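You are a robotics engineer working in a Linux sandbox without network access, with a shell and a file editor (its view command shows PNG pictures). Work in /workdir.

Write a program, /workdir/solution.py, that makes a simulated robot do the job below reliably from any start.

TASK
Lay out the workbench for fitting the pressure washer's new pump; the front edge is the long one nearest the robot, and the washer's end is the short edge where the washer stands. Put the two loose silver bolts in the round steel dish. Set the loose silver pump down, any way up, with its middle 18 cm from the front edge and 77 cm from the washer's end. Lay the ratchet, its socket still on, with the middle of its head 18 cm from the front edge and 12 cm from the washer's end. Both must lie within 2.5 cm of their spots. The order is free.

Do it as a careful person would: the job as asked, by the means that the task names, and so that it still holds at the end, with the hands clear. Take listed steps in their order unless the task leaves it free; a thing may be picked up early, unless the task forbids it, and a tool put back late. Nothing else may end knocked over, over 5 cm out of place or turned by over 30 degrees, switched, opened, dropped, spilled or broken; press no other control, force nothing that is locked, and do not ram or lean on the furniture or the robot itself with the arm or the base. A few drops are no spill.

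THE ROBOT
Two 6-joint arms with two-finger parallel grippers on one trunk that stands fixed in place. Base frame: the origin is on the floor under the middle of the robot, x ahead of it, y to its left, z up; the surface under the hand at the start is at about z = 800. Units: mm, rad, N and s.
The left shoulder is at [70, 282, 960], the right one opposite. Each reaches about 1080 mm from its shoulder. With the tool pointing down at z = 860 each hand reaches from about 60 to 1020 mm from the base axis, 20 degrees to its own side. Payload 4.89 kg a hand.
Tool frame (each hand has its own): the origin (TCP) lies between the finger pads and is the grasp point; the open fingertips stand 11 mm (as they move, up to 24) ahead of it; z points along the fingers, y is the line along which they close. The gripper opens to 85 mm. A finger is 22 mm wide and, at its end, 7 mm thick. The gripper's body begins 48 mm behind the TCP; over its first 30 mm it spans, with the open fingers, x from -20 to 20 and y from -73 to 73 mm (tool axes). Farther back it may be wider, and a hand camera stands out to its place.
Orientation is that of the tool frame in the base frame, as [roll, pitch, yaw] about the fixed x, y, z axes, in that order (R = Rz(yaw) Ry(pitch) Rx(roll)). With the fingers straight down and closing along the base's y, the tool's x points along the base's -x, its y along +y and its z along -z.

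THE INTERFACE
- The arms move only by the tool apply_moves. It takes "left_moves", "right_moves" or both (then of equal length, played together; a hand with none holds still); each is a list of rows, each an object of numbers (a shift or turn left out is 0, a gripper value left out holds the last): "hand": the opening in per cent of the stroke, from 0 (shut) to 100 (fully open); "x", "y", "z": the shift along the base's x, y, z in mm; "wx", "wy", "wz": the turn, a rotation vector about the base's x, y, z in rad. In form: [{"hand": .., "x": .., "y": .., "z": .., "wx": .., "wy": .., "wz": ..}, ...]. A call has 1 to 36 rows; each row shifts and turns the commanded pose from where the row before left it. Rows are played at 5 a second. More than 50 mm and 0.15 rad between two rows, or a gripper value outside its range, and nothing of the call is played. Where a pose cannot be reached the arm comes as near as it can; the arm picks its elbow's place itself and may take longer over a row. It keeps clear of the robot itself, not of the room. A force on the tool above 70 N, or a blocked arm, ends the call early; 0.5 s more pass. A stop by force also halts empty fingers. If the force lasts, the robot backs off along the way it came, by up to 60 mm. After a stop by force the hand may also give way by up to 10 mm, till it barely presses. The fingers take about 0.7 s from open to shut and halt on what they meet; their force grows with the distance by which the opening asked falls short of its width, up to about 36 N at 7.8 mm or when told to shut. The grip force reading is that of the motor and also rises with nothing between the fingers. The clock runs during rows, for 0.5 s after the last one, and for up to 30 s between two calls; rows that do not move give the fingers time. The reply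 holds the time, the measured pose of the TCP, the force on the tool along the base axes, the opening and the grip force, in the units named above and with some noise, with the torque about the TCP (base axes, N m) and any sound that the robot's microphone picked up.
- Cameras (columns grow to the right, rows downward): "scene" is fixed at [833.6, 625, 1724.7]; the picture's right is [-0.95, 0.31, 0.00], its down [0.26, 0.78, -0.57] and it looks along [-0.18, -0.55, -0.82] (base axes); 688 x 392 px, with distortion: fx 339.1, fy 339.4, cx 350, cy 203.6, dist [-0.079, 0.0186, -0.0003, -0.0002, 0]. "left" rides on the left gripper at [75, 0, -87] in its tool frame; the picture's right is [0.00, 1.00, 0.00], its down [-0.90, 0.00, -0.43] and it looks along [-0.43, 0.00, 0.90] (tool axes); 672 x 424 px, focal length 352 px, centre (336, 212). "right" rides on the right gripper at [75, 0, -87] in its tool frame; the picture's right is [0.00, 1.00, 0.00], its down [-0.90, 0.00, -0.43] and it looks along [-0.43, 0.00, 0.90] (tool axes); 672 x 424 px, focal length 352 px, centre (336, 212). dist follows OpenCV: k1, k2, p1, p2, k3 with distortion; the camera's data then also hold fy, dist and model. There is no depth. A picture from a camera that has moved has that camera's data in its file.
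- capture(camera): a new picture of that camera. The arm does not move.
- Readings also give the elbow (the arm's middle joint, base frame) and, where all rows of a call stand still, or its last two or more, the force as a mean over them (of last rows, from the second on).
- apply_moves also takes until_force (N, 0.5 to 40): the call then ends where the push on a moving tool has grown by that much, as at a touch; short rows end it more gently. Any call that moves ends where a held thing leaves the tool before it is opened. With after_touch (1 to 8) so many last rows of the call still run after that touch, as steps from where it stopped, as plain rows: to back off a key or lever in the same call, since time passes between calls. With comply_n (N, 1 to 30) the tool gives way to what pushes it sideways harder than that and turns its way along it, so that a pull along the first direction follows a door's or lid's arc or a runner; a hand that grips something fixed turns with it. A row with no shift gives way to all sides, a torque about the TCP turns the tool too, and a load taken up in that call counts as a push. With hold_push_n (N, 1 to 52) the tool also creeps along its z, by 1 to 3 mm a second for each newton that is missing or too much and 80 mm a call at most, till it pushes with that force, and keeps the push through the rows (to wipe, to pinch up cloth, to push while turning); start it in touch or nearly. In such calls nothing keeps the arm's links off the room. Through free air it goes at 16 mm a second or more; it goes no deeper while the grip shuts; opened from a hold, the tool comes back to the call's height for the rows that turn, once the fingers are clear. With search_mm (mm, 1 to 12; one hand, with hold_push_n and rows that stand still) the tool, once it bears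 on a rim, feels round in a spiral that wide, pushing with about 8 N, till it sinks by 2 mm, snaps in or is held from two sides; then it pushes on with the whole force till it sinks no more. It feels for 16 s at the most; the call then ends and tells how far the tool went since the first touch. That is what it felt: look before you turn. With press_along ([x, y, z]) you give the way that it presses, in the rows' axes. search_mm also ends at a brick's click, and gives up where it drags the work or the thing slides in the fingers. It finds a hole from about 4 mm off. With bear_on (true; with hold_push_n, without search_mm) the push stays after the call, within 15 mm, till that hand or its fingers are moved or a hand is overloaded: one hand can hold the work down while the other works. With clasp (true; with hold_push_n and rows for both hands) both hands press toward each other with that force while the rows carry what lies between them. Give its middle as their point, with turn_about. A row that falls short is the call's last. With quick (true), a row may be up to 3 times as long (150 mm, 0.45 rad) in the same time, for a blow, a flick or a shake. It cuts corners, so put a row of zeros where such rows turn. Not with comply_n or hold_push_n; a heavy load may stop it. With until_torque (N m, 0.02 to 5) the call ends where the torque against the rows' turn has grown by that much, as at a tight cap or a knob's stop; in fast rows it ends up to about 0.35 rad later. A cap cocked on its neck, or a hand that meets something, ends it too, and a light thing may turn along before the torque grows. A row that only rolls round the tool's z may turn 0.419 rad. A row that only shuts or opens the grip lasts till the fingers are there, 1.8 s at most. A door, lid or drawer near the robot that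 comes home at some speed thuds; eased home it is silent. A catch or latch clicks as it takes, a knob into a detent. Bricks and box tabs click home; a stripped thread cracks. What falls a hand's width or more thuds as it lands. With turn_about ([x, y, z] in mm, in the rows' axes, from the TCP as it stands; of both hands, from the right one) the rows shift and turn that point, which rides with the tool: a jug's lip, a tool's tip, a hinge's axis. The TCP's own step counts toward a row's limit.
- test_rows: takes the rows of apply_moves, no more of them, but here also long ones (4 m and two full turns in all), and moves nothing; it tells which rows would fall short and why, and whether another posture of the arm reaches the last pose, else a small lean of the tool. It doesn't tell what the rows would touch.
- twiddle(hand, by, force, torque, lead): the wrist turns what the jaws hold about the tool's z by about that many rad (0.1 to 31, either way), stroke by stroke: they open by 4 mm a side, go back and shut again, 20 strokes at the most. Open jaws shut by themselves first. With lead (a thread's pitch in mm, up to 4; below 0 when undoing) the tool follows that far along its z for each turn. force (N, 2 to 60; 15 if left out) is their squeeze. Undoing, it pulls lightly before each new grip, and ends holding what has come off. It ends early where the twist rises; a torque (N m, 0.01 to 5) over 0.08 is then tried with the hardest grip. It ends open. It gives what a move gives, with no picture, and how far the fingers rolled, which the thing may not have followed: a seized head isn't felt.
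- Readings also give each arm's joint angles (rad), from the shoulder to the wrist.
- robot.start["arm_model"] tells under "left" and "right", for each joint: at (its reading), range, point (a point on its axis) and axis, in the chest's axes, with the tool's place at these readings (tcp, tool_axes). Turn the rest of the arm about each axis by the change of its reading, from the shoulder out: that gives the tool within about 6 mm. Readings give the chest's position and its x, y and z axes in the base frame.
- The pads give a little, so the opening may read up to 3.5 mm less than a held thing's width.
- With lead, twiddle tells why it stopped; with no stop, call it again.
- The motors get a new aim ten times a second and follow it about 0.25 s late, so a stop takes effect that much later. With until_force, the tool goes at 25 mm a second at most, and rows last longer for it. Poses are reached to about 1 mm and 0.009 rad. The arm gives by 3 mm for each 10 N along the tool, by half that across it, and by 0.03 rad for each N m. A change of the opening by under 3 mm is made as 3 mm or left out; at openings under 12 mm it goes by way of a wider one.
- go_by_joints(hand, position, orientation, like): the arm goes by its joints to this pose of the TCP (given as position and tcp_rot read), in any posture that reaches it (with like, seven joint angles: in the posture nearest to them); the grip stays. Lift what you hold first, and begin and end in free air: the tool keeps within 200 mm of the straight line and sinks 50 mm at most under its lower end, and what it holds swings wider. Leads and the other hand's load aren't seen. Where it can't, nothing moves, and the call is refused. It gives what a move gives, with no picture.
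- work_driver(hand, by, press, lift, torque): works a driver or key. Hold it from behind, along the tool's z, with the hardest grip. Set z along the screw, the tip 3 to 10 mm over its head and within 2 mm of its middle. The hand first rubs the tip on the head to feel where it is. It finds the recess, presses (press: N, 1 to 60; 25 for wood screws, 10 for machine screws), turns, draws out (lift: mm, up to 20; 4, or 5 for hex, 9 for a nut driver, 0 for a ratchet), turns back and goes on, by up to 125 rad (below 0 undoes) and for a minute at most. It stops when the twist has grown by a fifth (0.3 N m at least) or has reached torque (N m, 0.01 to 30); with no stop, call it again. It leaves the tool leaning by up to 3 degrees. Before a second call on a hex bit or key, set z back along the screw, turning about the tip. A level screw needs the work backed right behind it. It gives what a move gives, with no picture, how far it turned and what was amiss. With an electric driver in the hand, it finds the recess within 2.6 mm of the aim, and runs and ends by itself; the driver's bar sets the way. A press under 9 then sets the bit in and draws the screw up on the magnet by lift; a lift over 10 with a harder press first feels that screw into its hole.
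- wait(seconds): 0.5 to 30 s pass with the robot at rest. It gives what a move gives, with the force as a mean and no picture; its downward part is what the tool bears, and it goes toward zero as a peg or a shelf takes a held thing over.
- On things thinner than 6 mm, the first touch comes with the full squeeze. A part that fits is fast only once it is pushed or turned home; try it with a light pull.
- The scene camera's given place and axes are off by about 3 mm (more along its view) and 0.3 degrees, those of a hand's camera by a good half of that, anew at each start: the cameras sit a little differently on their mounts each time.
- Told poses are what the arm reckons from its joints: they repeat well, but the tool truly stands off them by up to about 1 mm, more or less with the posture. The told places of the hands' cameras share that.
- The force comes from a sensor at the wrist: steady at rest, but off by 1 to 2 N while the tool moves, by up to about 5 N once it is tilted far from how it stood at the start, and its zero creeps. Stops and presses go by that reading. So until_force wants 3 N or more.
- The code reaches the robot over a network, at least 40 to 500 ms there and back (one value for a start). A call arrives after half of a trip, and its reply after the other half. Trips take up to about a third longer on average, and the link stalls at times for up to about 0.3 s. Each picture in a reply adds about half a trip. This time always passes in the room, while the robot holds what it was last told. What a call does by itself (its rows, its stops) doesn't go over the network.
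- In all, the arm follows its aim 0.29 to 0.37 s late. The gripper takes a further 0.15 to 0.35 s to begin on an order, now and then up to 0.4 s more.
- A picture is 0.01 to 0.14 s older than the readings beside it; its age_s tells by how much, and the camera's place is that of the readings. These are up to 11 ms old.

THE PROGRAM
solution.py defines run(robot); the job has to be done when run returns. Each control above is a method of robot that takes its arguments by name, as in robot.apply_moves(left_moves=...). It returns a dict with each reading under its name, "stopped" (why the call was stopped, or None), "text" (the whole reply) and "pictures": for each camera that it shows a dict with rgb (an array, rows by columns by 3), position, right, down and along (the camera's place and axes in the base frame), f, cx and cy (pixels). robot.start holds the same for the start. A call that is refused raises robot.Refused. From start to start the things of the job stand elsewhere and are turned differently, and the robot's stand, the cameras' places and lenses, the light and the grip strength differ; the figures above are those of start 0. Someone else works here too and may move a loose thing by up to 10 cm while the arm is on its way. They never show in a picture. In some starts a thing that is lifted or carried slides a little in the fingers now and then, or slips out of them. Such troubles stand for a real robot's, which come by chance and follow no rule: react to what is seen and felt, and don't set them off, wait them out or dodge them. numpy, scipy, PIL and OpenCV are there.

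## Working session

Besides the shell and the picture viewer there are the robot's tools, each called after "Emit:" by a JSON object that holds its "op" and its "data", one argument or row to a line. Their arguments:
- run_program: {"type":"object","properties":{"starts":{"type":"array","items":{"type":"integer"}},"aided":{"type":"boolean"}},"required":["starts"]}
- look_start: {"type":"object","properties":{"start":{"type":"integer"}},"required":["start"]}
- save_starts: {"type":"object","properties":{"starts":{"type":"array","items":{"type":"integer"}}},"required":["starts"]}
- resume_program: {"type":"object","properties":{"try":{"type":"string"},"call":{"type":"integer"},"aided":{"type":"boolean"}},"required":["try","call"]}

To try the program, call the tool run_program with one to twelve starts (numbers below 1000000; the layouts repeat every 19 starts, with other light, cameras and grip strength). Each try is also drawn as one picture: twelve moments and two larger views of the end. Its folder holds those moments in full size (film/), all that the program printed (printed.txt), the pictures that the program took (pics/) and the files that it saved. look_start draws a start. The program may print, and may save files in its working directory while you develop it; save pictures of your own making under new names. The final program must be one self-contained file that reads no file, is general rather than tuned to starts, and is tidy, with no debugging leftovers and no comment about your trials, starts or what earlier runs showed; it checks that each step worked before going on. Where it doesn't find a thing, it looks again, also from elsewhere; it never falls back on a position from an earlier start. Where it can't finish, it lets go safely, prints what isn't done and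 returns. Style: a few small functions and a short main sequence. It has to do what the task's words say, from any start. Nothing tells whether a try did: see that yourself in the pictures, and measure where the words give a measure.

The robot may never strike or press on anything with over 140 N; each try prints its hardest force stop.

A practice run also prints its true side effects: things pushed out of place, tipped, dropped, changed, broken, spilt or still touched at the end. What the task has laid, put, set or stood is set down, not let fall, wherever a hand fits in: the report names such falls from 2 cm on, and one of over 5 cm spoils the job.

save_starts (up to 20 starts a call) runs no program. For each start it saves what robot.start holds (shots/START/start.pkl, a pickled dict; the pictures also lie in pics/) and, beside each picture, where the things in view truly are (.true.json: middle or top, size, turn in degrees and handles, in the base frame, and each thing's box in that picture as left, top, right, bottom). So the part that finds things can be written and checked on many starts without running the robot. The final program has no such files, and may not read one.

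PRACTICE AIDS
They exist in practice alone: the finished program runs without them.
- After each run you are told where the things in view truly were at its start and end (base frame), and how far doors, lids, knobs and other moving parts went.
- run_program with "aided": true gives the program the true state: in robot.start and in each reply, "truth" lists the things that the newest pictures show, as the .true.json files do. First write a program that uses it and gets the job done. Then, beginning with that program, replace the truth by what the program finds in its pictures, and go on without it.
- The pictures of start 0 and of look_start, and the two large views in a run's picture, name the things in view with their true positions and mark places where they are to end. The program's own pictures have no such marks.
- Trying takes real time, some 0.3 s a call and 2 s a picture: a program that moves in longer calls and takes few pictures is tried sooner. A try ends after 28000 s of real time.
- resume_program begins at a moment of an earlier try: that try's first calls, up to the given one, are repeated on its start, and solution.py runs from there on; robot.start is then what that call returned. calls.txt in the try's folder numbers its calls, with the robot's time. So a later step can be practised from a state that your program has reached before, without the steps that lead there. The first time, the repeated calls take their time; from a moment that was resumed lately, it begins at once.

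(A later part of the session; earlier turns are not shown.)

```bash
cd /workdir; mkdir -p dev; cat > dev/summ.py <<'E'
import pickle, json, numpy as np, cv2
for i in range(19):
    s=pickle.load(open(f'shots/{i}/start.pkl','rb'))
    t=json.load(open(f'shots/{i}/pics/000_scene.true.json'))['things']
    print('---',i,s['left_position'],s['right_position'],s['left_tcp_rot'],s['chest position'],s['chest axes'][0], s['pictures']['scene']['position'], s['pictures']['left']['f'])
    for o in t:
        if o['name'] in('pump bolt','steel parts dish','new pump','workbench','ratchet','hose coupler'):
            print('   ',o['name'],o.get('centre',o.get('top')),o['size'],o['yaw'],o.get('tilt'))
        elif o['name']=='new pump drive sleeve': print('   ',o['name'],o['centre'],o['axis'])
        elif not o['name'].startswith('new pump'): print('   ',o)
ims=[pickle.load(open(f'shots/{i}/start.pkl','rb'))['pictures']['scene']['rgb'] for i in range(19)]
ims.append(ims[0]*0)
for k in range(0,20,6):
    g=ims[k:k+6]
    while len(g)<6: g.append(ims[0]*0)
    g=[cv2.putText(x.copy(),str(k+j),(600,30),0,1,(255,255,0),2) for j,x in enumerate(g)]
    m=np.vstack([np.hstack(g[j:j+2]) for j in (0,2,4)])
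    cv2.imwrite(f'dev/scene{k}.png',m[:,:,::-1])
E
python3 dev/summ.py
```

```text
--- 0 [532.2, 320.3, 1119.4] [525.0, -195.6, 1119.5] [-3.142, 0.0, -3.142] [0.1, 0.1, 960.1] [1.0, -0.0002, 0.0] [ 833.6  625.  1724.7] 351.6
    pump bolt [845.0, 337.0, 806.0] [17.0, 17.0, 54.0] -138.0 84
    steel parts dish [615.0, 124.0, 821.0] [150.0, 146.0, 42.0] 89.0 0
    pump bolt [932.0, 367.0, 806.0] [17.0, 17.0, 54.0] 30.0 84
    new pump [560.0, -65.0, 868.0] [173.0, 212.0, 153.0] -83.0 17
    workbench [882.0, -274.0, 800.0] [1473.0, 815.0] -90.0 None
    ratchet [990.0, 324.0, 813.0] [198.0, 33.0, 29.0] -126.0 90
    new pump drive sleeve [569.0, -52.0, 919.0] [0.18, 0.23, 0.96]
    hose coupler [943.0, 296.0, 1169.0] [40.0, 39.0, 127.0] -135.0 13
--- 1 [524.8, 196.7, 1117.7] [574.5, -268.6, 1125.6] [-3.141, 0.0, 3.142] [0.0, -0.2, 960.0] [1.0, -0.0002, 0.0] [ 698.3  851.6 1948. ] 351.6
    pump bolt [845.0, 287.0, 806.0] [17.0, 17.0, 54.0] -138.0 84
    steel parts dish [590.0, 46.0, 821.0] [150.0, 146.0, 42.0] -12.0 0
    pump bolt [932.0, 317.0, 806.0] [17.0, 17.0, 54.0] 30.0 84
    new pump [559.0, -144.0, 868.0] [173.0, 212.0, 153.0] -83.0 17
    workbench [882.0, -324.0, 800.0] [1473.0, 815.0] -90.0 None
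    ratchet [990.0, 274.0, 813.0] [198.0, 33.0, 29.0] -126.0 90
    new pump drive sleeve [568.0, -131.0, 919.0] [0.18, 0.23, 0.96]
    hose coupler [943.0, 246.0, 1169.0] [40.0, 39.0, 127.0] -135.0 13
    {'name': 'socket', 'centre': [865.0, -320.0, 813.0], 'size': [17.0, 17.0, 27.0], 'yaw': -115.0, 'tilt': 0, 'foot_top_z': [800.0, 827.0]}
    {'name': 'right washer wheel', 'centre': [885.0, -14.0, 953.0], 'moves': 'turns', 'axis': [-0.7, -0.71, 0.02], 'pivot': [885.0, -14.0, 953.0], 'now': 0.0, 'shut_open': [0.0, 360.0], 'box': [250, 138, 324, 241]}
    {'name': 'socket', 'centre': [869.0, -356.0, 813.0], 'size': [19.0, 19.0, 27.0], 'yaw': -95.0, 'tilt': 0, 'foot_top_z': [800.0, 827.0]}
    {'name': 'socket', 'centre': [865.0, -392.0, 813.0], 'size': [21.0, 21.0, 27.0], 'yaw': -75.0, 'tilt': 0, 'foot_top_z': [800.0, 827.0]}
--- 2 [575.8, 280.2, 1090.7] [536.1, -162.8, 1055.6] [-3.141, 0.0, -3.141] [0.0, -0.1, 960.0] [1.0, -0.0002, 0.0] [ 847.9  595.7 1679.9] 351.6
    pump bolt [845.0, 287.0, 806.0] [17.0, 17.0, 54.0] -138.0 84
    steel parts dish [567.0, 72.0, 821.0] [150.0, 146.0, 42.0] -28.0 0
    pump bolt [932.0, 317.0, 806.0] [17.0, 17.0, 54.0] 30.0 84
    new pump [591.0, -219.0, 869.0] [173.0, 212.0, 153.0] -86.0 10
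    workbench [882.0, -324.0, 800.0] [1473.0, 815.0] -90.0 None
    ratchet [990.0, 274.0, 813.0] [198.0, 33.0, 29.0] -126.0 90
    new pump drive sleeve [595.0, -210.0, 921.0] [0.07, 0.16, 0.99]
    hose coupler [943.0, 246.0, 1169.0] [40.0, 39.0, 127.0] -135.0 13
    {'name': 'right washer wheel', 'centre': [885.0, -14.0, 953.0], 'moves': 'turns', 'axis': [-0.7, -0.71, 0.02], 'pivot': [885.0, -14.0, 953.0], 'now': 0.0, 'shut_open': [0.0, 360.0], 'box': [217, 152, 311, 238]}
    {'name': 'socket', 'centre': [865.0, -320.0, 813.0], 'size': [17.0, 17.0, 27.0], 'yaw': -115.0, 'tilt': 0, 'foot_top_z': [800.0, 827.0]}
--- 3 [603.3, 320.7, 1058.9] [530.0, -181.9, 1156.9] [-3.142, 0.0, 3.142] [0.1, 0.0, 959.8] [1.0, 0.0, 0.0] [ 899.7  770.9 1449.3] 351.6
    pump bolt [845.0, 288.0, 806.0] [17.0, 17.0, 54.0] -138.0 84
    steel parts dish [563.0, 87.0, 821.0] [150.0, 146.0, 42.0] -110.0 0
    pump bolt [932.0, 318.0, 806.0] [17.0, 17.0, 54.0] 30.0 84
    new pump [602.0, -185.0, 869.0] [173.0, 212.0, 153.0] -86.0 10
    workbench [883.0, -323.0, 800.0] [1473.0, 815.0] -90.0 None
    ratchet [990.0, 274.0, 813.0] [198.0, 33.0, 29.0] -126.0 90
    new pump drive sleeve [606.0, -176.0, 921.0] [0.07, 0.16, 0.99]
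    hose coupler [943.0, 246.0, 1169.0] [40.0, 39.0, 127.0] -135.0 13
    {'name': 'socket', 'centre': [928.0, 220.0, 817.0], 'size': [20.0, 20.0, 27.0], 'yaw': -126.0, 'tilt': 90, 'foot_top_z': [806.0, 827.0], 'box': [249, 291, 265, 303]}
    {'name': 'right washer wheel', 'centre': [885.0, -13.0, 953.0], 'moves': 'turns', 'axis': [-0.7, -0.71, 0.02], 'pivot': [885.0, -14.0, 953.0], 'now': 0.0, 'shut_open': [0.0, 360.0], 'box': [220, 119, 312, 235]}
--- 4 [524.3, 197.4, 1095.6] [503.7, -246.3, 1074.3] [3.142, 0.0, 3.14] [-0.2, 0.1, 959.8] [1.0, -0.0002, 0.0] [ 691.1  761.  2017. ] 351.6
    pump bolt [845.0, 287.0, 806.0] [17.0, 17.0, 54.0] -138.0 84
    steel parts dish [577.0, 18.0, 821.0] [150.0, 146.0, 42.0] -11.0 0
    pump bolt [932.0, 317.0, 806.0] [17.0, 17.0, 54.0] 30.0 84
    new pump [596.0, -222.0, 869.0] [173.0, 212.0, 153.0] -86.0 10
    workbench [882.0, -324.0, 800.0] [1473.0, 815.0] -90.0 None
    ratchet [990.0, 274.0, 813.0] [198.0, 33.0, 29.0] -126.0 90
    new pump drive sleeve [599.0, -213.0, 921.0] [0.07, 0.16, 0.99]
    hose coupler [943.0, 246.0, 1169.0] [40.0, 39.0, 127.0] -135.0 13
    {'name': 'right washer wheel', 'centre': [885.0, -14.0, 953.0], 'moves': 'turns', 'axis': [-0.7, -0.71, 0.02], 'pivot': [885.0, -14.0, 953.0], 'now': 0.0, 'shut_open': [0.0, 360.0], 'box': [252, 144, 327, 243]}
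--- 5 [684.0, 332.9, 1067.7] [571.8, -203.2, 1126.2] [-3.14, 0.0, -3.142] [-0.1, 0.1, 960.1] [1.0, -0.0002, 0.0] [1160.9  564.3 1614.4] 351.6
    pump bolt [895.0, 337.0, 806.0] [17.0, 17.0, 54.0] -138.0 84
    steel parts dish [582.0, 152.0, 821.0] [150.0, 146.0, 42.0] -105.0 0
    pump bolt [982.0, 367.0, 806.0] [17.0, 17.0, 54.0] 30.0 84
    new pump [652.0, -97.0, 869.0] [173.0, 212.0, 153.0] -86.0 10
    workbench [932.0, -274.0, 800.0] [1473.0, 815.0] -90.0 None
    ratchet [1040.0, 324.0, 813.0] [198.0, 33.0, 29.0] -126.0 90
    new pump drive sleeve [656.0, -88.0, 921.0] [0.07, 0.16, 0.99]
    hose coupler [993.0, 296.0, 1169.0] [40.0, 39.0, 127.0] -135.0 13
    {'name': 'socket', 'centre': [978.0, 269.0, 817.0], 'size': [20.0, 20.0, 27.0], 'yaw': -126.0, 'tilt': 90, 'foot_top_z': [806.0, 827.0], 'box': [303, 309, 316, 319]}
    {'name': 'right washer wheel', 'centre': [935.0, 36.0, 953.0], 'moves': 'turns', 'axis': [-0.7, -0.71, 0.02], 'pivot': [935.0, 36.0, 953.0], 'now': 0.0, 'shut_open': [0.0, 360.0], 'box': [241, 163, 315, 253]}
    {'name': 'fuel tank', 'centre': [1070.0, 178.0, 1192.0], 'moves': 'slides', 'axis': [0.0, 0.0, 1.0], 'now': -0.0, 'shut_open': [0.0, 0.0], 'box': [142, 227, 218, 283]}
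--- 6 [571.0, 370.4, 1083.4] [546.1, -126.1, 1127.6] [-3.141, -0.002, -3.141] [0.1, -0.1, 960.0] [1.0, 0.0, 0.0] [1388.8  329.5 1989.3] 351.6
    pump bolt [795.0, 338.0, 806.0] [17.0, 17.0, 54.0] -138.0 84
    steel parts dish [506.0, 124.0, 821.0] [150.0, 146.0, 42.0] -13.0 0
    pump bolt [882.0, 368.0, 806.0] [17.0, 17.0, 54.0] 30.0 84
    new pump [536.0, -69.0, 869.0] [173.0, 212.0, 153.0] -86.0 10
    workbench [833.0, -273.0, 800.0] [1473.0, 815.0] -90.0 None
    ratchet [940.0, 324.0, 813.0] [198.0, 33.0, 29.0] -126.0 90
    new pump drive sleeve [540.0, -60.0, 921.0] [0.07, 0.16, 0.99]
    hose coupler [893.0, 296.0, 1169.0] [40.0, 39.0, 127.0] -135.0 13
    {'name': 'right washer wheel', 'centre': [835.0, 37.0, 953.0], 'moves': 'turns', 'axis': [-0.7, -0.71, 0.02], 'pivot': [835.0, 36.0, 953.0], 'now': 0.0, 'shut_open': [0.0, 360.0], 'box': [253, 207, 368, 264]}
    {'name': 'socket', 'centre': [878.0, 270.0, 817.0], 'size': [20.0, 20.0, 27.0], 'yaw': -126.0, 'tilt': 90, 'foot_top_z': [806.0, 827.0], 'box': [391, 317, 403, 328]}
    {'name': 'socket', 'centre': [815.0, -270.0, 813.0], 'size': [17.0, 17.0, 27.0], 'yaw': -115.0, 'tilt': 0, 'foot_top_z': [800.0, 827.0]}
--- 7 [504.7, 244.3, 1112.8] [609.8, -238.5, 1087.9] [-3.141, 0.0, -3.141] [-0.1, -0.1, 960.0] [1.0, -0.0002, 0.0] [ 935.1 1095.6 1614. ] 351.6
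    pump bolt [845.0, 287.0, 806.0] [17.0, 17.0, 54.0] -138.0 84
    steel parts dish [595.0, 18.0, 821.0] [150.0, 146.0, 42.0] -109.0 0
    pump bolt [932.0, 317.0, 806.0] [17.0, 17.0, 54.0] 30.0 84
    new pump [593.0, -195.0, 869.0] [173.0, 212.0, 153.0] -86.0 10
    workbench [882.0, -324.0, 800.0] [1473.0, 815.0] -90.0 None
    ratchet [990.0, 274.0, 813.0] [198.0, 33.0, 29.0] -126.0 90
    new pump drive sleeve [596.0, -186.0, 921.0] [0.07, 0.16, 0.99]
    {'name': 'right washer wheel', 'centre': [885.0, -14.0, 953.0], 'moves': 'turns', 'axis': [-0.7, -0.71, 0.02], 'pivot': [885.0, -14.0, 953.0], 'now': 0.0, 'shut_open': [0.0, 360.0], 'box': [223, 131, 319, 242]}
    {'name': 'socket', 'centre': [865.0, -320.0, 813.0], 'size': [17.0, 17.0, 27.0], 'yaw': -115.0, 'tilt': 0, 'foot_top_z': [800.0, 827.0]}
    {'name': 'socket', 'centre': [869.0, -356.0, 813.0], 'size': [19.0, 19.0, 27.0], 'yaw': -95.0, 'tilt': 0, 'foot_top_z': [800.0, 827.0]}
    {'name': 'socket', 'centre': [865.0, -392.0, 813.0], 'size': [21.0, 21.0, 27.0], 'yaw': -75.0, 'tilt': 0, 'foot_top_z': [800.0, 827.0]}
    {'name': 'extension bar', 'centre': [752.0, -550.0, 807.0], 'size': [18.0, 17.0, 150.0], 'yaw': 2.0, 'tilt': 91, 'foot_top_z': [795.0, 820.0]}
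    hose coupler [943.0, 246.0, 1169.0] [40.0, 39.0, 127.0] -135.0 13
--- 8 [620.7, 282.2, 1074.5] [622.3, -262.2, 1106.9] [3.141, 0.0, -3.142] [-0.0, 0.1, 959.7] [1.0, -0.0002, 0.0] [1358.8  707.8 1894.3] 351.6
    pump bolt [845.0, 337.0, 806.0] [17.0, 17.0, 54.0] -138.0 84
    steel parts dish [612.0, 88.0, 821.0] [150.0, 146.0, 42.0] 89.0 0
    pump bolt [932.0, 367.0, 806.0] [17.0, 17.0, 54.0] 30.0 84
    new pump [671.0, -156.0, 869.0] [173.0, 212.0, 153.0] -86.0 10
    workbench [882.0, -274.0, 800.0] [1473.0, 815.0] -90.0 None
    ratchet [990.0, 324.0, 813.0] [198.0, 33.0, 29.0] -126.0 90
    new pump drive sleeve [675.0, -147.0, 921.0] [0.07, 0.16, 0.99]
    {'name': 'right washer wheel', 'centre': [885.0, 36.0, 953.0], 'moves': 'turns', 'axis': [-0.7, -0.71, 0.02], 'pivot': [885.0, 36.0, 953.0], 'now': 0.0, 'shut_open': [0.0, 360.0], 'box': [225, 197, 321, 245]}
    {'name': 'socket', 'centre': [865.0, -270.0, 813.0], 'size': [17.0, 17.0, 27.0], 'yaw': -115.0, 'tilt': 0, 'foot_top_z': [800.0, 827.0]}
    {'name': 'socket', 'centre': [869.0, -306.0, 813.0], 'size': [19.0, 19.0, 27.0], 'yaw': -95.0, 'tilt': 0, 'foot_top_z': [800.0, 827.0]}
    {'name': 'socket', 'centre': [865.0, -342.0, 813.0], 'size': [21.0, 21.0, 27.0], 'yaw': -75.0, 'tilt': 0, 'foot_top_z': [800.0, 827.0]}
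    {'name': 'extension bar', 'centre': [752.0, -500.0, 807.0], 'size': [18.0, 17.0, 150.0], 'yaw': 2.0, 'tilt': 91, 'foot_top_z': [795.0, 820.0], 'box': [189, 148, 217, 170]}
    {'name': 'socket', 'centre': [928.0, 269.0, 817.0], 'size': [20.0, 20.0, 27.0], 'yaw': -126.0, 'tilt': 90, 'foot_top_z': [806.0, 827.0]}
    {'name': 'socket', 'centre': [869.0, -378.0, 813.0], 'size': [24.0, 24.0, 27.0], 'yaw': -55.0, 'tilt': 0, 'foot_top_z': [800.0, 827.0], 'box': [190, 185, 199, 190]}
--- 9 [520.7, 207.1, 1125.1] [554.8, -351.0, 1112.3] [-3.142, 0.0, -3.142] [-0.0, -0.2, 960.0] [1.0, -0.0002, 0.0] [ 802.7  619.4 1614.6] 351.6
    pump bolt [845.0, 237.0, 806.0] [17.0, 17.0, 54.0] -138.0 84
    steel parts dish [562.0, 8.0, 821.0] [150.0, 146.0, 42.0] 76.0 0
    pump bolt [932.0, 267.0, 806.0] [17.0, 17.0, 54.0] 30.0 84
    new pump [584.0, -225.0, 869.0] [173.0, 212.0, 153.0] -86.0 10
    workbench [882.0, -374.0, 800.0] [1473.0, 815.0] -90.0 None
    ratchet [990.0, 224.0, 813.0] [198.0, 33.0, 29.0] -126.0 90
    new pump drive sleeve [587.0, -216.0, 921.0] [0.07, 0.16, 0.99]
    hose coupler [943.0, 196.0, 1169.0] [40.0, 39.0, 127.0] -135.0 13
    {'name': 'socket', 'centre': [865.0, -370.0, 813.0], 'size': [17.0, 17.0, 27.0], 'yaw': -115.0, 'tilt': 0, 'foot_top_z': [800.0, 827.0]}
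    {'name': 'spanner', 'centre': [600.0, -650.0, 804.0], 'size': [174.0, 30.0, 9.0], 'yaw': -90.0, 'tilt': 1, 'foot_top_z': [798.0, 809.0], 'handles': [[599.0, -651.0, 804.0]], 'box': [321, 93, 335, 117]}
    {'name': 'extension bar', 'centre': [752.0, -600.0, 807.0], 'size': [18.0, 17.0, 150.0], 'yaw': 2.0, 'tilt': 91, 'foot_top_z': [795.0, 820.0], 'box': [290, 104, 296, 128]}
    {'name': 'socket', 'centre': [869.0, -406.0, 813.0], 'size': [19.0, 19.0, 27.0], 'yaw': -95.0, 'tilt': 0, 'foot_top_z': [800.0, 827.0]}
    {'name': 'socket', 'centre': [865.0, -442.0, 813.0], 'size': [21.0, 21.0, 27.0], 'yaw': -75.0, 'tilt': 0, 'foot_top_z': [800.0, 827.0], 'box': [263, 138, 269, 146]}
--- 10 [686.5, 388.5, 1065.4] [538.5, -153.6, 1133.0] [-3.141, 0.0, 3.139] [-0.0, -0.1, 959.9] [1.0, 0.0, 0.0] [ 980.6  542.5 1715.6] 351.6
    pump bolt [795.0, 338.0, 806.0] [17.0, 17.0, 54.0] -138.0 84
    steel parts dish [542.0, 158.0, 821.0] [150.0, 146.0, 42.0] 164.0 0
    pump bolt [882.0, 368.0, 806.0] [17.0, 17.0, 54.0] 30.0 84
    new pump [510.0, -52.0, 869.0] [173.0, 212.0, 153.0] -86.0 10
    workbench [833.0, -273.0, 800.0] [1473.0, 815.0] -90.0 None
    ratchet [940.0, 324.0, 813.0] [198.0, 33.0, 29.0] -126.0 90
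    new pump drive sleeve [514.0, -43.0, 921.0] [0.07, 0.16, 0.99]
    hose coupler [893.0, 296.0, 1169.0] [40.0, 39.0, 127.0] -135.0 13
    {'name': 'socket', 'centre': [878.0, 270.0, 817.0], 'size': [20.0, 20.0, 27.0], 'yaw': -126.0, 'tilt': 90, 'foot_top_z': [806.0, 827.0], 'box': [303, 311, 315, 319]}
    {'name': 'fuel tank', 'centre': [970.0, 178.0, 1192.0], 'moves': 'slides', 'axis': [0.0, 0.0, 1.0], 'now': -0.0, 'shut_open': [0.0, 0.0], 'box': [182, 182, 252, 304]}
    {'name': 'old pump inlet nut', 'centre': [966.0, 203.0, 876.0], 'handles': [[966.0, 203.0, 876.0]], 'moves': 'turns', 'axis': [0.7, -0.71, 0.0], 'pivot': [967.0, 202.0, 876.0], 'now': -0.0, 'shut_open': [0.0, 360.0]}
    {'name': 'right washer wheel', 'centre': [835.0, 37.0, 953.0], 'moves': 'turns', 'axis': [-0.7, -0.71, 0.02], 'pivot': [835.0, 36.0, 953.0], 'now': 0.0, 'shut_open': [0.0, 360.0], 'box': [221, 179, 320, 253]}
    {'name': 'pressure hose', 'centre': [954.0, 296.0, 1360.0], 'corners': [[1059.0, 428.0, 1314.0], [1058.0, 428.0, 1334.0], [839.0, 214.0, 1324.0], [879.0, 164.0, 1340.0]], 'top_z': 1550.0, 'box': [128, 81, 293, 405]}
    {'name': 'fuel cap', 'centre': [968.0, 175.0, 1272.0], 'size': [52.0, 52.0, 18.0], 'yaw': -135.0, 'tilt': 0, 'foot_top_z': [1263.0, 1282.0], 'box': [183, 199, 215, 234]}
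    hose coupler [1006.0, 301.0, 1356.0] [40.0, 39.0, 127.0] -131.0 3
--- 11 [609.0, 234.0, 1097.5] [534.9, -331.9, 1155.4] [-3.141, 0.0, 3.14] [0.0, 0.1, 960.2] [1.0, -0.0002, 0.0] [1069.1 1250.  1958.9] 351.6
    pump bolt [795.0, 238.0, 806.0] [17.0, 17.0, 54.0] -138.0 84
    steel parts dish [524.0, 21.0, 821.0] [150.0, 146.0, 42.0] -21.0 0
    pump bolt [882.0, 267.0, 806.0] [17.0, 17.0, 54.0] 30.0 84
    new pump [621.0, -256.0, 869.0] [173.0, 212.0, 153.0] -86.0 10
    workbench [832.0, -374.0, 800.0] [1473.0, 815.0] -90.0 None
    ratchet [940.0, 224.0, 813.0] [198.0, 33.0, 29.0] -126.0 90
    new pump drive sleeve [624.0, -247.0, 921.0] [0.07, 0.16, 0.99]
    hose coupler [893.0, 196.0, 1169.0] [40.0, 39.0, 127.0] -135.0 13
    {'name': 'socket', 'centre': [878.0, 169.0, 817.0], 'size': [20.0, 20.0, 27.0], 'yaw': -126.0, 'tilt': 90, 'foot_top_z': [806.0, 827.0], 'box': [282, 280, 291, 287]}
    {'name': 'right washer wheel', 'centre': [835.0, -64.0, 953.0], 'moves': 'turns', 'axis': [-0.7, -0.71, 0.02], 'pivot': [835.0, -64.0, 953.0], 'now': 0.0, 'shut_open': [0.0, 360.0], 'box': [256, 160, 321, 241]}
    {'name': 'fuel tank', 'centre': [970.0, 78.0, 1192.0], 'moves': 'slides', 'axis': [0.0, 0.0, 1.0], 'now': -0.0, 'shut_open': [0.0, 0.0], 'box': [206, 135, 265, 211]}
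    {'name': 'fuel cap', 'centre': [968.0, 75.0, 1272.0], 'size': [52.0, 52.0, 18.0], 'yaw': -135.0, 'tilt': 0, 'foot_top_z': [1263.0, 1282.0], 'box': [223, 138, 241, 154]}
    {'name': 'pressure hose', 'centre': [954.0, 196.0, 1360.0], 'corners': [[1059.0, 328.0, 1314.0], [1058.0, 328.0, 1334.0], [839.0, 114.0, 1324.0], [879.0, 64.0, 1340.0]], 'top_z': 1550.0, 'box': [195, 56, 284, 225]}
    {'name': 'old pump inlet nut', 'centre': [966.0, 103.0, 876.0], 'handles': [[966.0, 103.0, 876.0]], 'moves': 'turns', 'axis': [0.7, -0.71, 0.0], 'pivot': [967.0, 102.0, 876.0], 'now': -0.0, 'shut_open': [0.0, 360.0], 'box': [246, 255, 257, 269]}
--- 12 [652.9, 313.3, 1053.1] [522.2, -203.7, 1090.1] [3.141, 0.002, 3.14] [-0.0, 0.1, 960.0] [1.0, -0.0002, 0.0] [ 768.2  629.9 1692.9] 351.6
    pump bolt [845.0, 287.0, 806.0] [17.0, 17.0, 54.0] -138.0 84
    steel parts dish [632.0, -7.0, 821.0] [150.0, 146.0, 42.0] -86.0 0
    pump bolt [932.0, 317.0, 806.0] [17.0, 17.0, 54.0] 30.0 84
    new pump [671.0, -206.0, 869.0] [173.0, 212.0, 153.0] -86.0 10
    workbench [882.0, -324.0, 800.0] [1473.0, 815.0] -90.0 None
    ratchet [990.0, 274.0, 813.0] [198.0, 33.0, 29.0] -126.0 90
    new pump drive sleeve [675.0, -197.0, 921.0] [0.07, 0.16, 0.99]
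    hose coupler [943.0, 246.0, 1169.0] [40.0, 39.0, 127.0] -135.0 13
    {'name': 'socket', 'centre': [928.0, 219.0, 817.0], 'size': [20.0, 20.0, 27.0], 'yaw': -126.0, 'tilt': 90, 'foot_top_z': [806.0, 827.0], 'box': [266, 289, 279, 300]}
    {'name': 'right washer wheel', 'centre': [885.0, -14.0, 953.0], 'moves': 'turns', 'axis': [-0.7, -0.71, 0.02], 'pivot': [885.0, -14.0, 953.0], 'now': 0.0, 'shut_open': [0.0, 360.0], 'box': [249, 138, 329, 236]}
    {'name': 'fuel tank', 'centre': [1020.0, 128.0, 1192.0], 'moves': 'slides', 'axis': [0.0, 0.0, 1.0], 'now': -0.0, 'shut_open': [0.0, 0.0], 'box': [132, 114, 237, 224]}
    {'name': 'old pump inlet nut', 'centre': [1016.0, 153.0, 876.0], 'handles': [[1016.0, 153.0, 876.0]], 'moves': 'turns', 'axis': [0.7, -0.71, 0.0], 'pivot': [1017.0, 152.0, 876.0], 'now': -0.0, 'shut_open': [0.0, 360.0], 'box': [226, 255, 242, 270]}
--- 13 [543.2, 138.3, 1058.3] [488.0, -276.1, 1120.9] [-3.142, 0.0, -3.141] [-0.1, 0.0, 960.1] [1.0, -0.0002, 0.0] [ 957.7  718.9 1444.9] 351.6
    pump bolt [795.0, 238.0, 806.0] [17.0, 17.0, 54.0] -138.0 84
    steel parts dish [568.0, -14.0, 821.0] [150.0, 146.0, 42.0] 100.0 0
    pump bolt [882.0, 267.0, 806.0] [17.0, 17.0, 54.0] 30.0 84
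    new pump [540.0, -197.0, 869.0] [173.0, 212.0, 153.0] -86.0 10
    workbench [832.0, -374.0, 800.0] [1473.0, 815.0] -90.0 None
    ratchet [940.0, 224.0, 813.0] [198.0, 33.0, 29.0] -126.0 90
    new pump drive sleeve [544.0, -188.0, 921.0] [0.07, 0.16, 0.99]
    hose coupler [893.0, 196.0, 1169.0] [40.0, 39.0, 127.0] -135.0 13
    {'name': 'right washer wheel', 'centre': [835.0, -64.0, 953.0], 'moves': 'turns', 'axis': [-0.7, -0.71, 0.02], 'pivot': [835.0, -64.0, 953.0], 'now': 0.0, 'shut_open': [0.0, 360.0], 'box': [197, 118, 307, 238]}
    {'name': 'socket', 'centre': [878.0, 169.0, 817.0], 'size': [20.0, 20.0, 27.0], 'yaw': -126.0, 'tilt': 90, 'foot_top_z': [806.0, 827.0], 'box': [255, 295, 271, 306]}
--- 14 [508.2, 316.9, 1086.4] [568.9, -191.6, 1079.8] [3.141, 0.002, -3.14] [0.1, 0.0, 960.1] [1.0, -0.0002, 0.0] [ 982.8 1168.9 1658.7] 351.6
    pump bolt [845.0, 387.0, 806.0] [17.0, 17.0, 54.0] -138.0 84
    steel parts dish [623.0, 130.0, 821.0] [150.0, 146.0, 42.0] 99.0 0
    pump bolt [932.0, 417.0, 806.0] [17.0, 17.0, 54.0] 30.0 84
    new pump [595.0, -106.0, 869.0] [173.0, 212.0, 153.0] -86.0 10
    workbench [882.0, -224.0, 800.0] [1473.0, 815.0] -90.0 None
    ratchet [990.0, 374.0, 813.0] [198.0, 33.0, 29.0] -126.0 90
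    new pump drive sleeve [599.0, -97.0, 921.0] [0.07, 0.16, 0.99]
    {'name': 'socket', 'centre': [865.0, -220.0, 813.0], 'size': [17.0, 17.0, 27.0], 'yaw': -115.0, 'tilt': 0, 'foot_top_z': [800.0, 827.0]}
    {'name': 'socket', 'centre': [869.0, -256.0, 813.0], 'size': [19.0, 19.0, 27.0], 'yaw': -95.0, 'tilt': 0, 'foot_top_z': [800.0, 827.0]}
    {'name': 'socket', 'centre': [865.0, -292.0, 813.0], 'size': [21.0, 21.0, 27.0], 'yaw': -75.0, 'tilt': 0, 'foot_top_z': [800.0, 827.0], 'box': [256, 160, 260, 167]}
    {'name': 'extension bar', 'centre': [752.0, -450.0, 807.0], 'size': [18.0, 17.0, 150.0], 'yaw': 2.0, 'tilt': 91, 'foot_top_z': [795.0, 820.0], 'box': [281, 131, 290, 150]}
    {'name': 'spanner', 'centre': [600.0, -500.0, 804.0], 'size': [174.0, 30.0, 9.0], 'yaw': -90.0, 'tilt': 1, 'foot_top_z': [798.0, 809.0], 'handles': [[599.0, -501.0, 804.0]], 'box': [314, 120, 330, 141]}
    {'name': 'socket', 'centre': [869.0, -328.0, 813.0], 'size': [24.0, 24.0, 27.0], 'yaw': -55.0, 'tilt': 0, 'foot_top_z': [800.0, 827.0]}
    {'name': 'right washer wheel', 'centre': [885.0, 86.0, 953.0], 'moves': 'turns', 'axis': [-0.7, -0.71, 0.02], 'pivot': [885.0, 86.0, 953.0], 'now': 0.0, 'shut_open': [0.0, 360.0], 'box': [232, 135, 320, 243]}
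    hose coupler [943.0, 346.0, 1169.0] [40.0, 39.0, 127.0] -135.0 13
--- 15 [538.2, 155.9, 1074.1] [672.9, -315.9, 1080.9] [-3.14, 0.0, 3.141] [0.1, 0.0, 960.2] [1.0, -0.0002, 0.0] [ 762.7  738.9 1432.1] 351.6
    pump bolt [795.0, 238.0, 806.0] [17.0, 17.0, 54.0] -138.0 84
    steel parts dish [486.0, 27.0, 821.0] [150.0, 146.0, 42.0] -157.0 0
    pump bolt [882.0, 267.0, 806.0] [17.0, 17.0, 54.0] 30.0 84
    new pump [531.0, -176.0, 869.0] [173.0, 212.0, 153.0] -86.0 10
    workbench [832.0, -374.0, 800.0] [1473.0, 815.0] -90.0 None
    ratchet [940.0, 224.0, 813.0] [198.0, 33.0, 29.0] -126.0 90
    new pump drive sleeve [535.0, -167.0, 921.0] [0.07, 0.16, 0.99]
    {'name': 'socket', 'centre': [815.0, -370.0, 813.0], 'size': [17.0, 17.0, 27.0], 'yaw': -115.0, 'tilt': 0, 'foot_top_z': [800.0, 827.0]}
    {'name': 'socket', 'centre': [819.0, -406.0, 813.0], 'size': [19.0, 19.0, 27.0], 'yaw': -95.0, 'tilt': 0, 'foot_top_z': [800.0, 827.0]}
    {'name': 'right washer wheel', 'centre': [835.0, -64.0, 953.0], 'moves': 'turns', 'axis': [-0.7, -0.71, 0.02], 'pivot': [835.0, -64.0, 953.0], 'now': 0.0, 'shut_open': [0.0, 360.0], 'box': [209, 116, 312, 237]}
    {'name': 'socket', 'centre': [815.0, -442.0, 813.0], 'size': [21.0, 21.0, 27.0], 'yaw': -75.0, 'tilt': 0, 'foot_top_z': [800.0, 827.0]}
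    {'name': 'socket', 'centre': [819.0, -478.0, 813.0], 'size': [24.0, 24.0, 27.0], 'yaw': -55.0, 'tilt': 0, 'foot_top_z': [800.0, 827.0]}
    hose coupler [893.0, 196.0, 1169.0] [40.0, 39.0, 127.0] -135.0 13
    {'name': 'extension bar', 'centre': [702.0, -600.0, 807.0], 'size': [18.0, 17.0, 150.0], 'yaw': 2.0, 'tilt': 91, 'foot_top_z': [795.0, 820.0], 'box': [298, 126, 303, 145]}
--- 16 [512.0, 229.2, 1138.6] [520.0, -209.4, 1154.9] [-3.14, 0.002, 3.142] [-0.0, -0.0, 960.1] [1.0, -0.0002, 0.0] [ 847.3  521.9 1730.9] 351.6
    pump bolt [845.0, 287.0, 806.0] [17.0, 17.0, 54.0] -138.0 84
    steel parts dish [552.0, 28.0, 821.0] [150.0, 146.0, 42.0] 51.0 0
    pump bolt [932.0, 317.0, 806.0] [17.0, 17.0, 54.0] 30.0 84
    new pump [607.0, -178.0, 869.0] [173.0, 212.0, 153.0] -86.0 10
    workbench [882.0, -324.0, 800.0] [1473.0, 815.0] -90.0 None
    ratchet [990.0, 274.0, 813.0] [198.0, 33.0, 29.0] -126.0 90
    new pump drive sleeve [610.0, -169.0, 921.0] [0.07, 0.16, 0.99]
    hose coupler [943.0, 246.0, 1169.0] [40.0, 39.0, 127.0] -135.0 13
--- 17 [661.1, 238.6, 1078.3] [604.0, -408.3, 1158.9] [3.142, -0.002, -3.141] [0.1, -0.1, 960.1] [1.0, 0.0, 0.0] [1317.2  356.9 1979.1] 351.6
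    pump bolt [795.0, 238.0, 806.0] [17.0, 17.0, 54.0] -138.0 84
    steel parts dish [503.0, -23.0, 821.0] [150.0, 146.0, 42.0] -18.0 0
    pump bolt [882.0, 268.0, 806.0] [17.0, 17.0, 54.0] 30.0 84
    new pump [514.0, -263.0, 869.0] [173.0, 212.0, 153.0] -86.0 10
    workbench [833.0, -373.0, 800.0] [1473.0, 815.0] -90.0 None
    ratchet [940.0, 224.0, 813.0] [198.0, 33.0, 29.0] -126.0 90
    hose coupler [893.0, 196.0, 1169.0] [40.0, 39.0, 127.0] -135.0 13
    new pump drive sleeve [518.0, -254.0, 921.0] [0.07, 0.16, 0.99]
    {'name': 'socket', 'centre': [878.0, 170.0, 817.0], 'size': [20.0, 20.0, 27.0], 'yaw': -126.0, 'tilt': 90, 'foot_top_z': [806.0, 827.0], 'box': [372, 316, 379, 323]}
    {'name': 'fuel tank', 'centre': [970.0, 78.0, 1192.0], 'moves': 'slides', 'axis': [0.0, 0.0, 1.0], 'now': -0.0, 'shut_open': [0.0, 0.0], 'box': [290, 204, 351, 310]}
    {'name': 'right washer wheel', 'centre': [835.0, -63.0, 953.0], 'moves': 'turns', 'axis': [-0.7, -0.71, 0.02], 'pivot': [835.0, -64.0, 953.0], 'now': 0.0, 'shut_open': [0.0, 360.0], 'box': [254, 200, 361, 259]}
    {'name': 'old pump inlet nut', 'centre': [966.0, 103.0, 876.0], 'handles': [[966.0, 103.0, 876.0]], 'moves': 'turns', 'axis': [0.7, -0.71, 0.0], 'pivot': [967.0, 102.0, 876.0], 'now': -0.0, 'shut_open': [0.0, 360.0]}
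    {'name': 'fuel cap', 'centre': [968.0, 75.0, 1272.0], 'size': [52.0, 52.0, 18.0], 'yaw': -135.0, 'tilt': 0, 'foot_top_z': [1263.0, 1282.0], 'box': [303, 221, 333, 250]}
    {'name': 'socket', 'centre': [815.0, -442.0, 813.0], 'size': [21.0, 21.0, 27.0], 'yaw': -75.0, 'tilt': 0, 'foot_top_z': [800.0, 827.0]}
    {'name': 'pressure hose', 'centre': [954.0, 196.0, 1360.0], 'corners': [[1059.0, 328.0, 1314.0], [1058.0, 328.0, 1334.0], [839.0, 114.0, 1324.0], [879.0, 64.0, 1340.0]], 'top_z': 1550.0, 'box': [335, 129, 440, 351]}
    {'name': 'socket', 'centre': [815.0, -370.0, 813.0], 'size': [17.0, 17.0, 27.0], 'yaw': -115.0, 'tilt': 0, 'foot_top_z': [800.0, 827.0], 'box': [231, 211, 238, 220]}
--- 18 [502.0, 249.7, 1097.1] [509.7, -233.3, 1112.6] [3.141, 0.0, 3.141] [-0.0, -0.1, 959.8] [1.0, -0.0002, 0.0] [1108.  1203.5 2102.5] 351.6
    pump bolt [845.0, 287.0, 806.0] [17.0, 17.0, 54.0] -138.0 84
    steel parts dish [607.0, 69.0, 821.0] [150.0, 146.0, 42.0] 23.0 0
    pump bolt [932.0, 317.0, 806.0] [17.0, 17.0, 54.0] 30.0 84
    new pump [559.0, -127.0, 869.0] [173.0, 212.0, 153.0] -86.0 10
    workbench [882.0, -324.0, 800.0] [1473.0, 815.0] -90.0 None
    ratchet [990.0, 274.0, 813.0] [198.0, 33.0, 29.0] -126.0 90
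    new pump drive sleeve [563.0, -118.0, 921.0] [0.07, 0.16, 0.99]
    hose coupler [943.0, 246.0, 1169.0] [40.0, 39.0, 127.0] -135.0 13
```

View /workdir/dev/scene0.png

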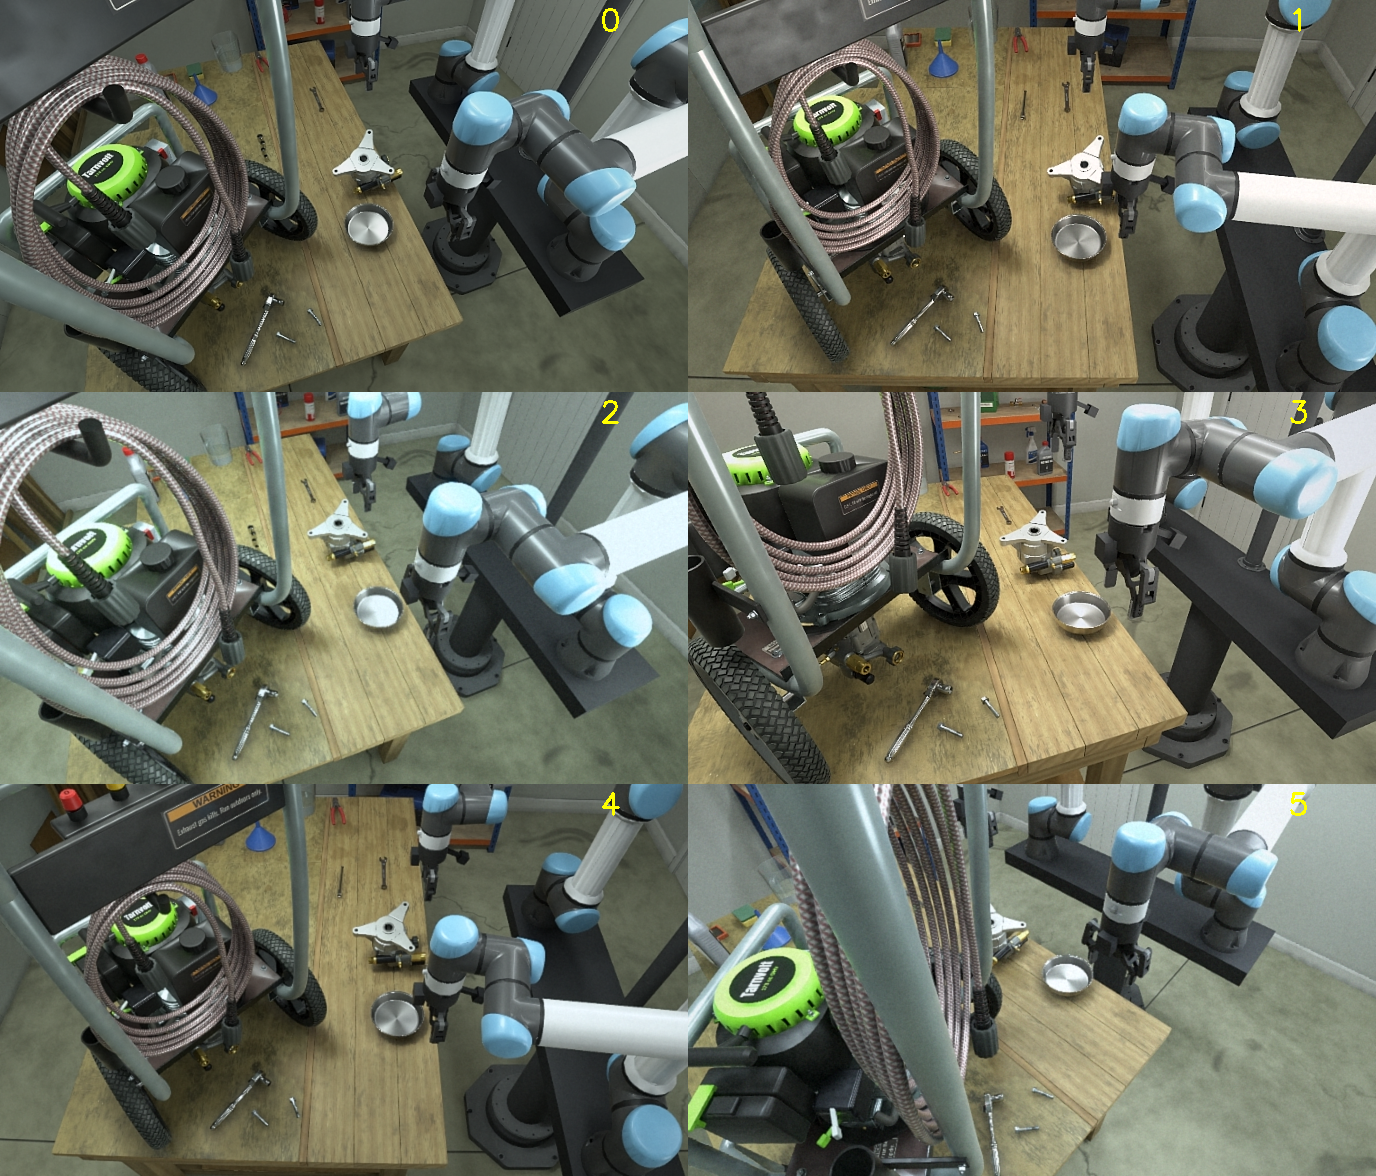

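View /workdir/dev/scene6.png

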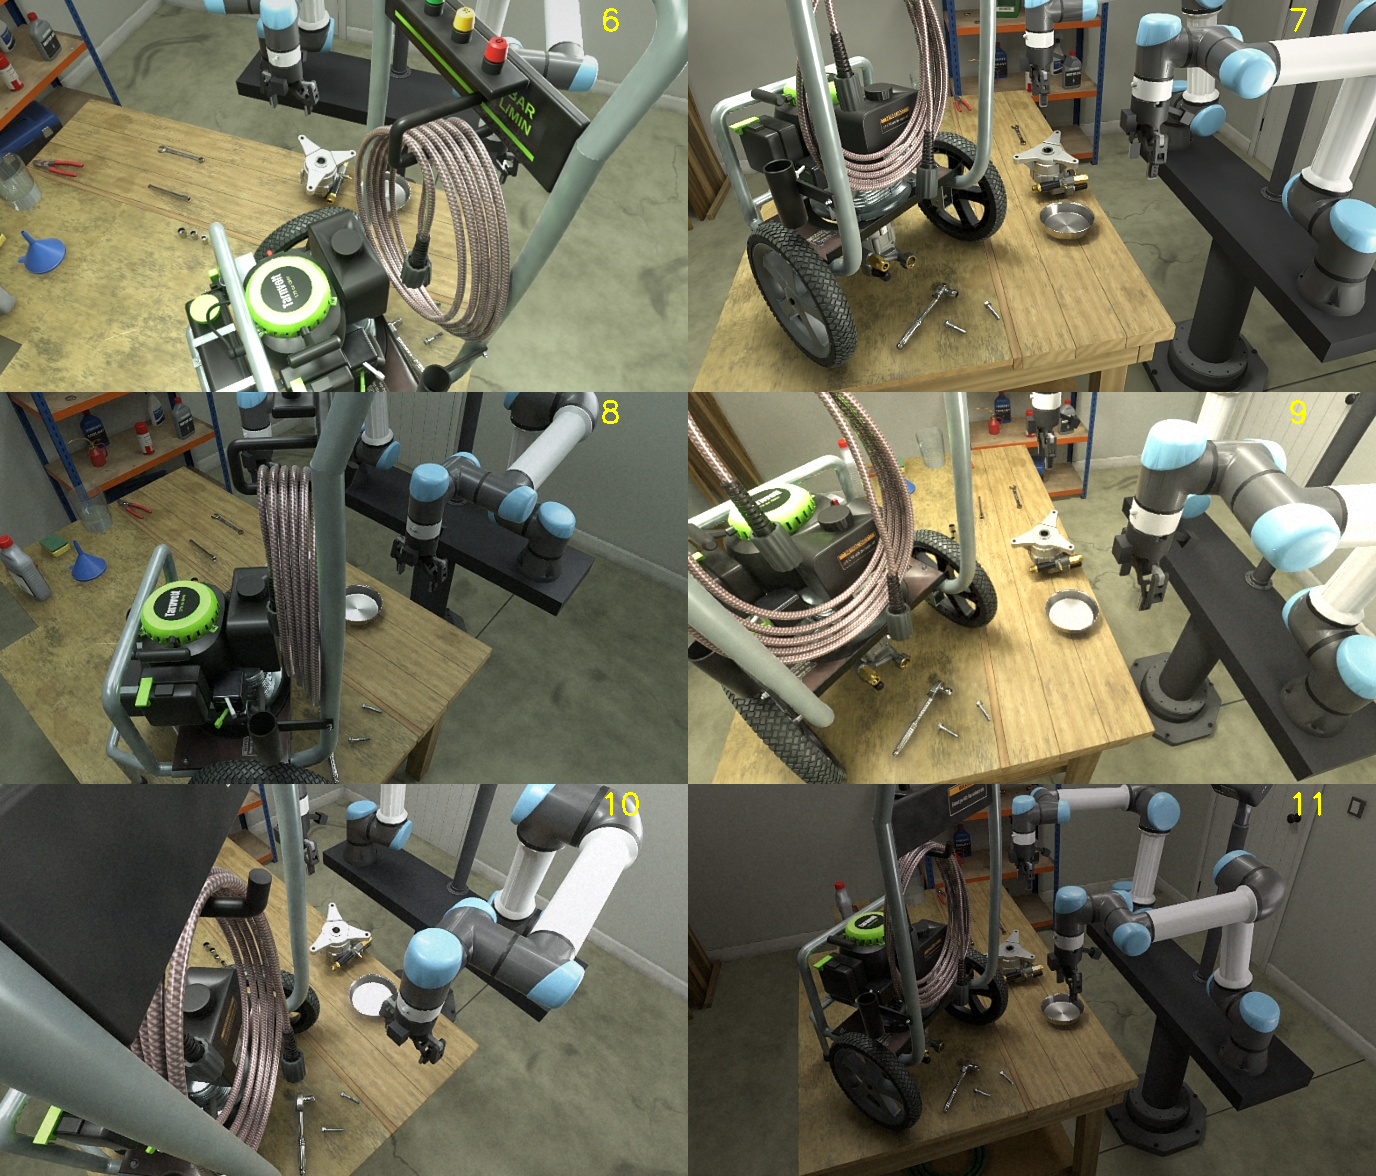

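View /workdir/dev/scene12.png

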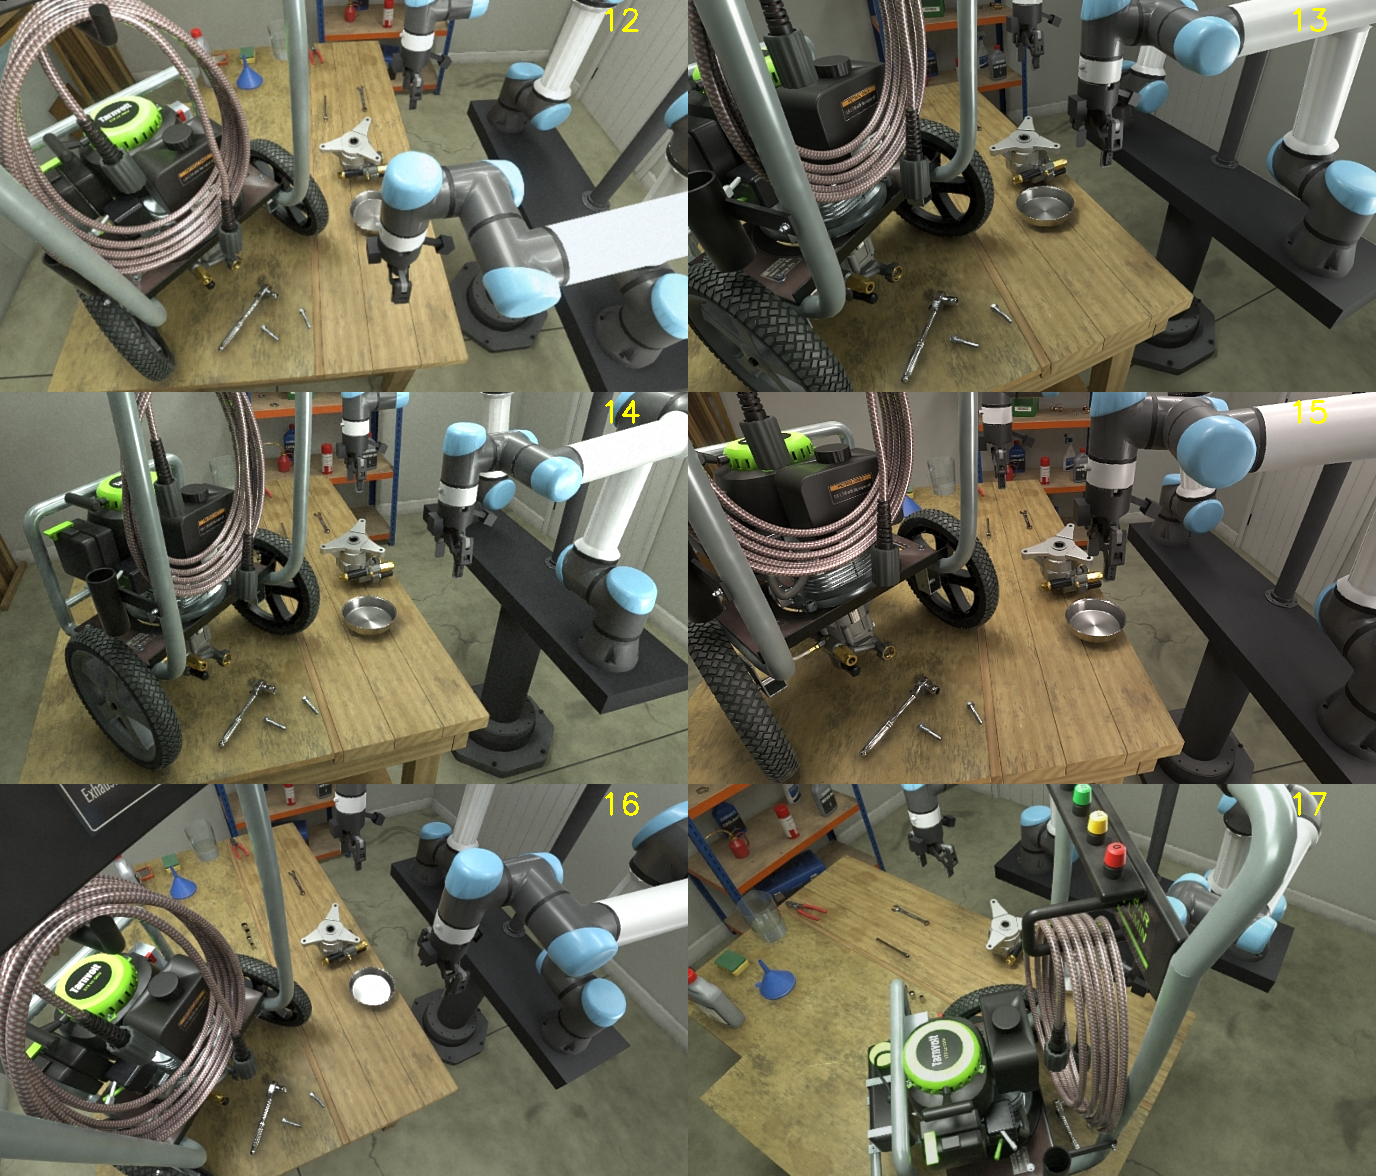

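```bash
cd /workdir; cat > dev/summ2.py <<'E'
import pickle, json, numpy as np, cv2
for k in range(0,19,4):
    rows=[]
    for i in range(k,min(k+4,19)):
        p=pickle.load(open(f'shots/{i}/start.pkl','rb'))['pictures']
        r=np.hstack([p['right']['rgb'],p['left']['rgb']]).copy()
        cv2.putText(r,str(i),(10,30),0,1,(255,255,0),2)
        rows.append(r)
    cv2.imwrite(f'dev/hand{k}.png',np.vstack(rows)[:,:,::-1])
E
python3 dev/summ2.py
```

```text
(no output)
```

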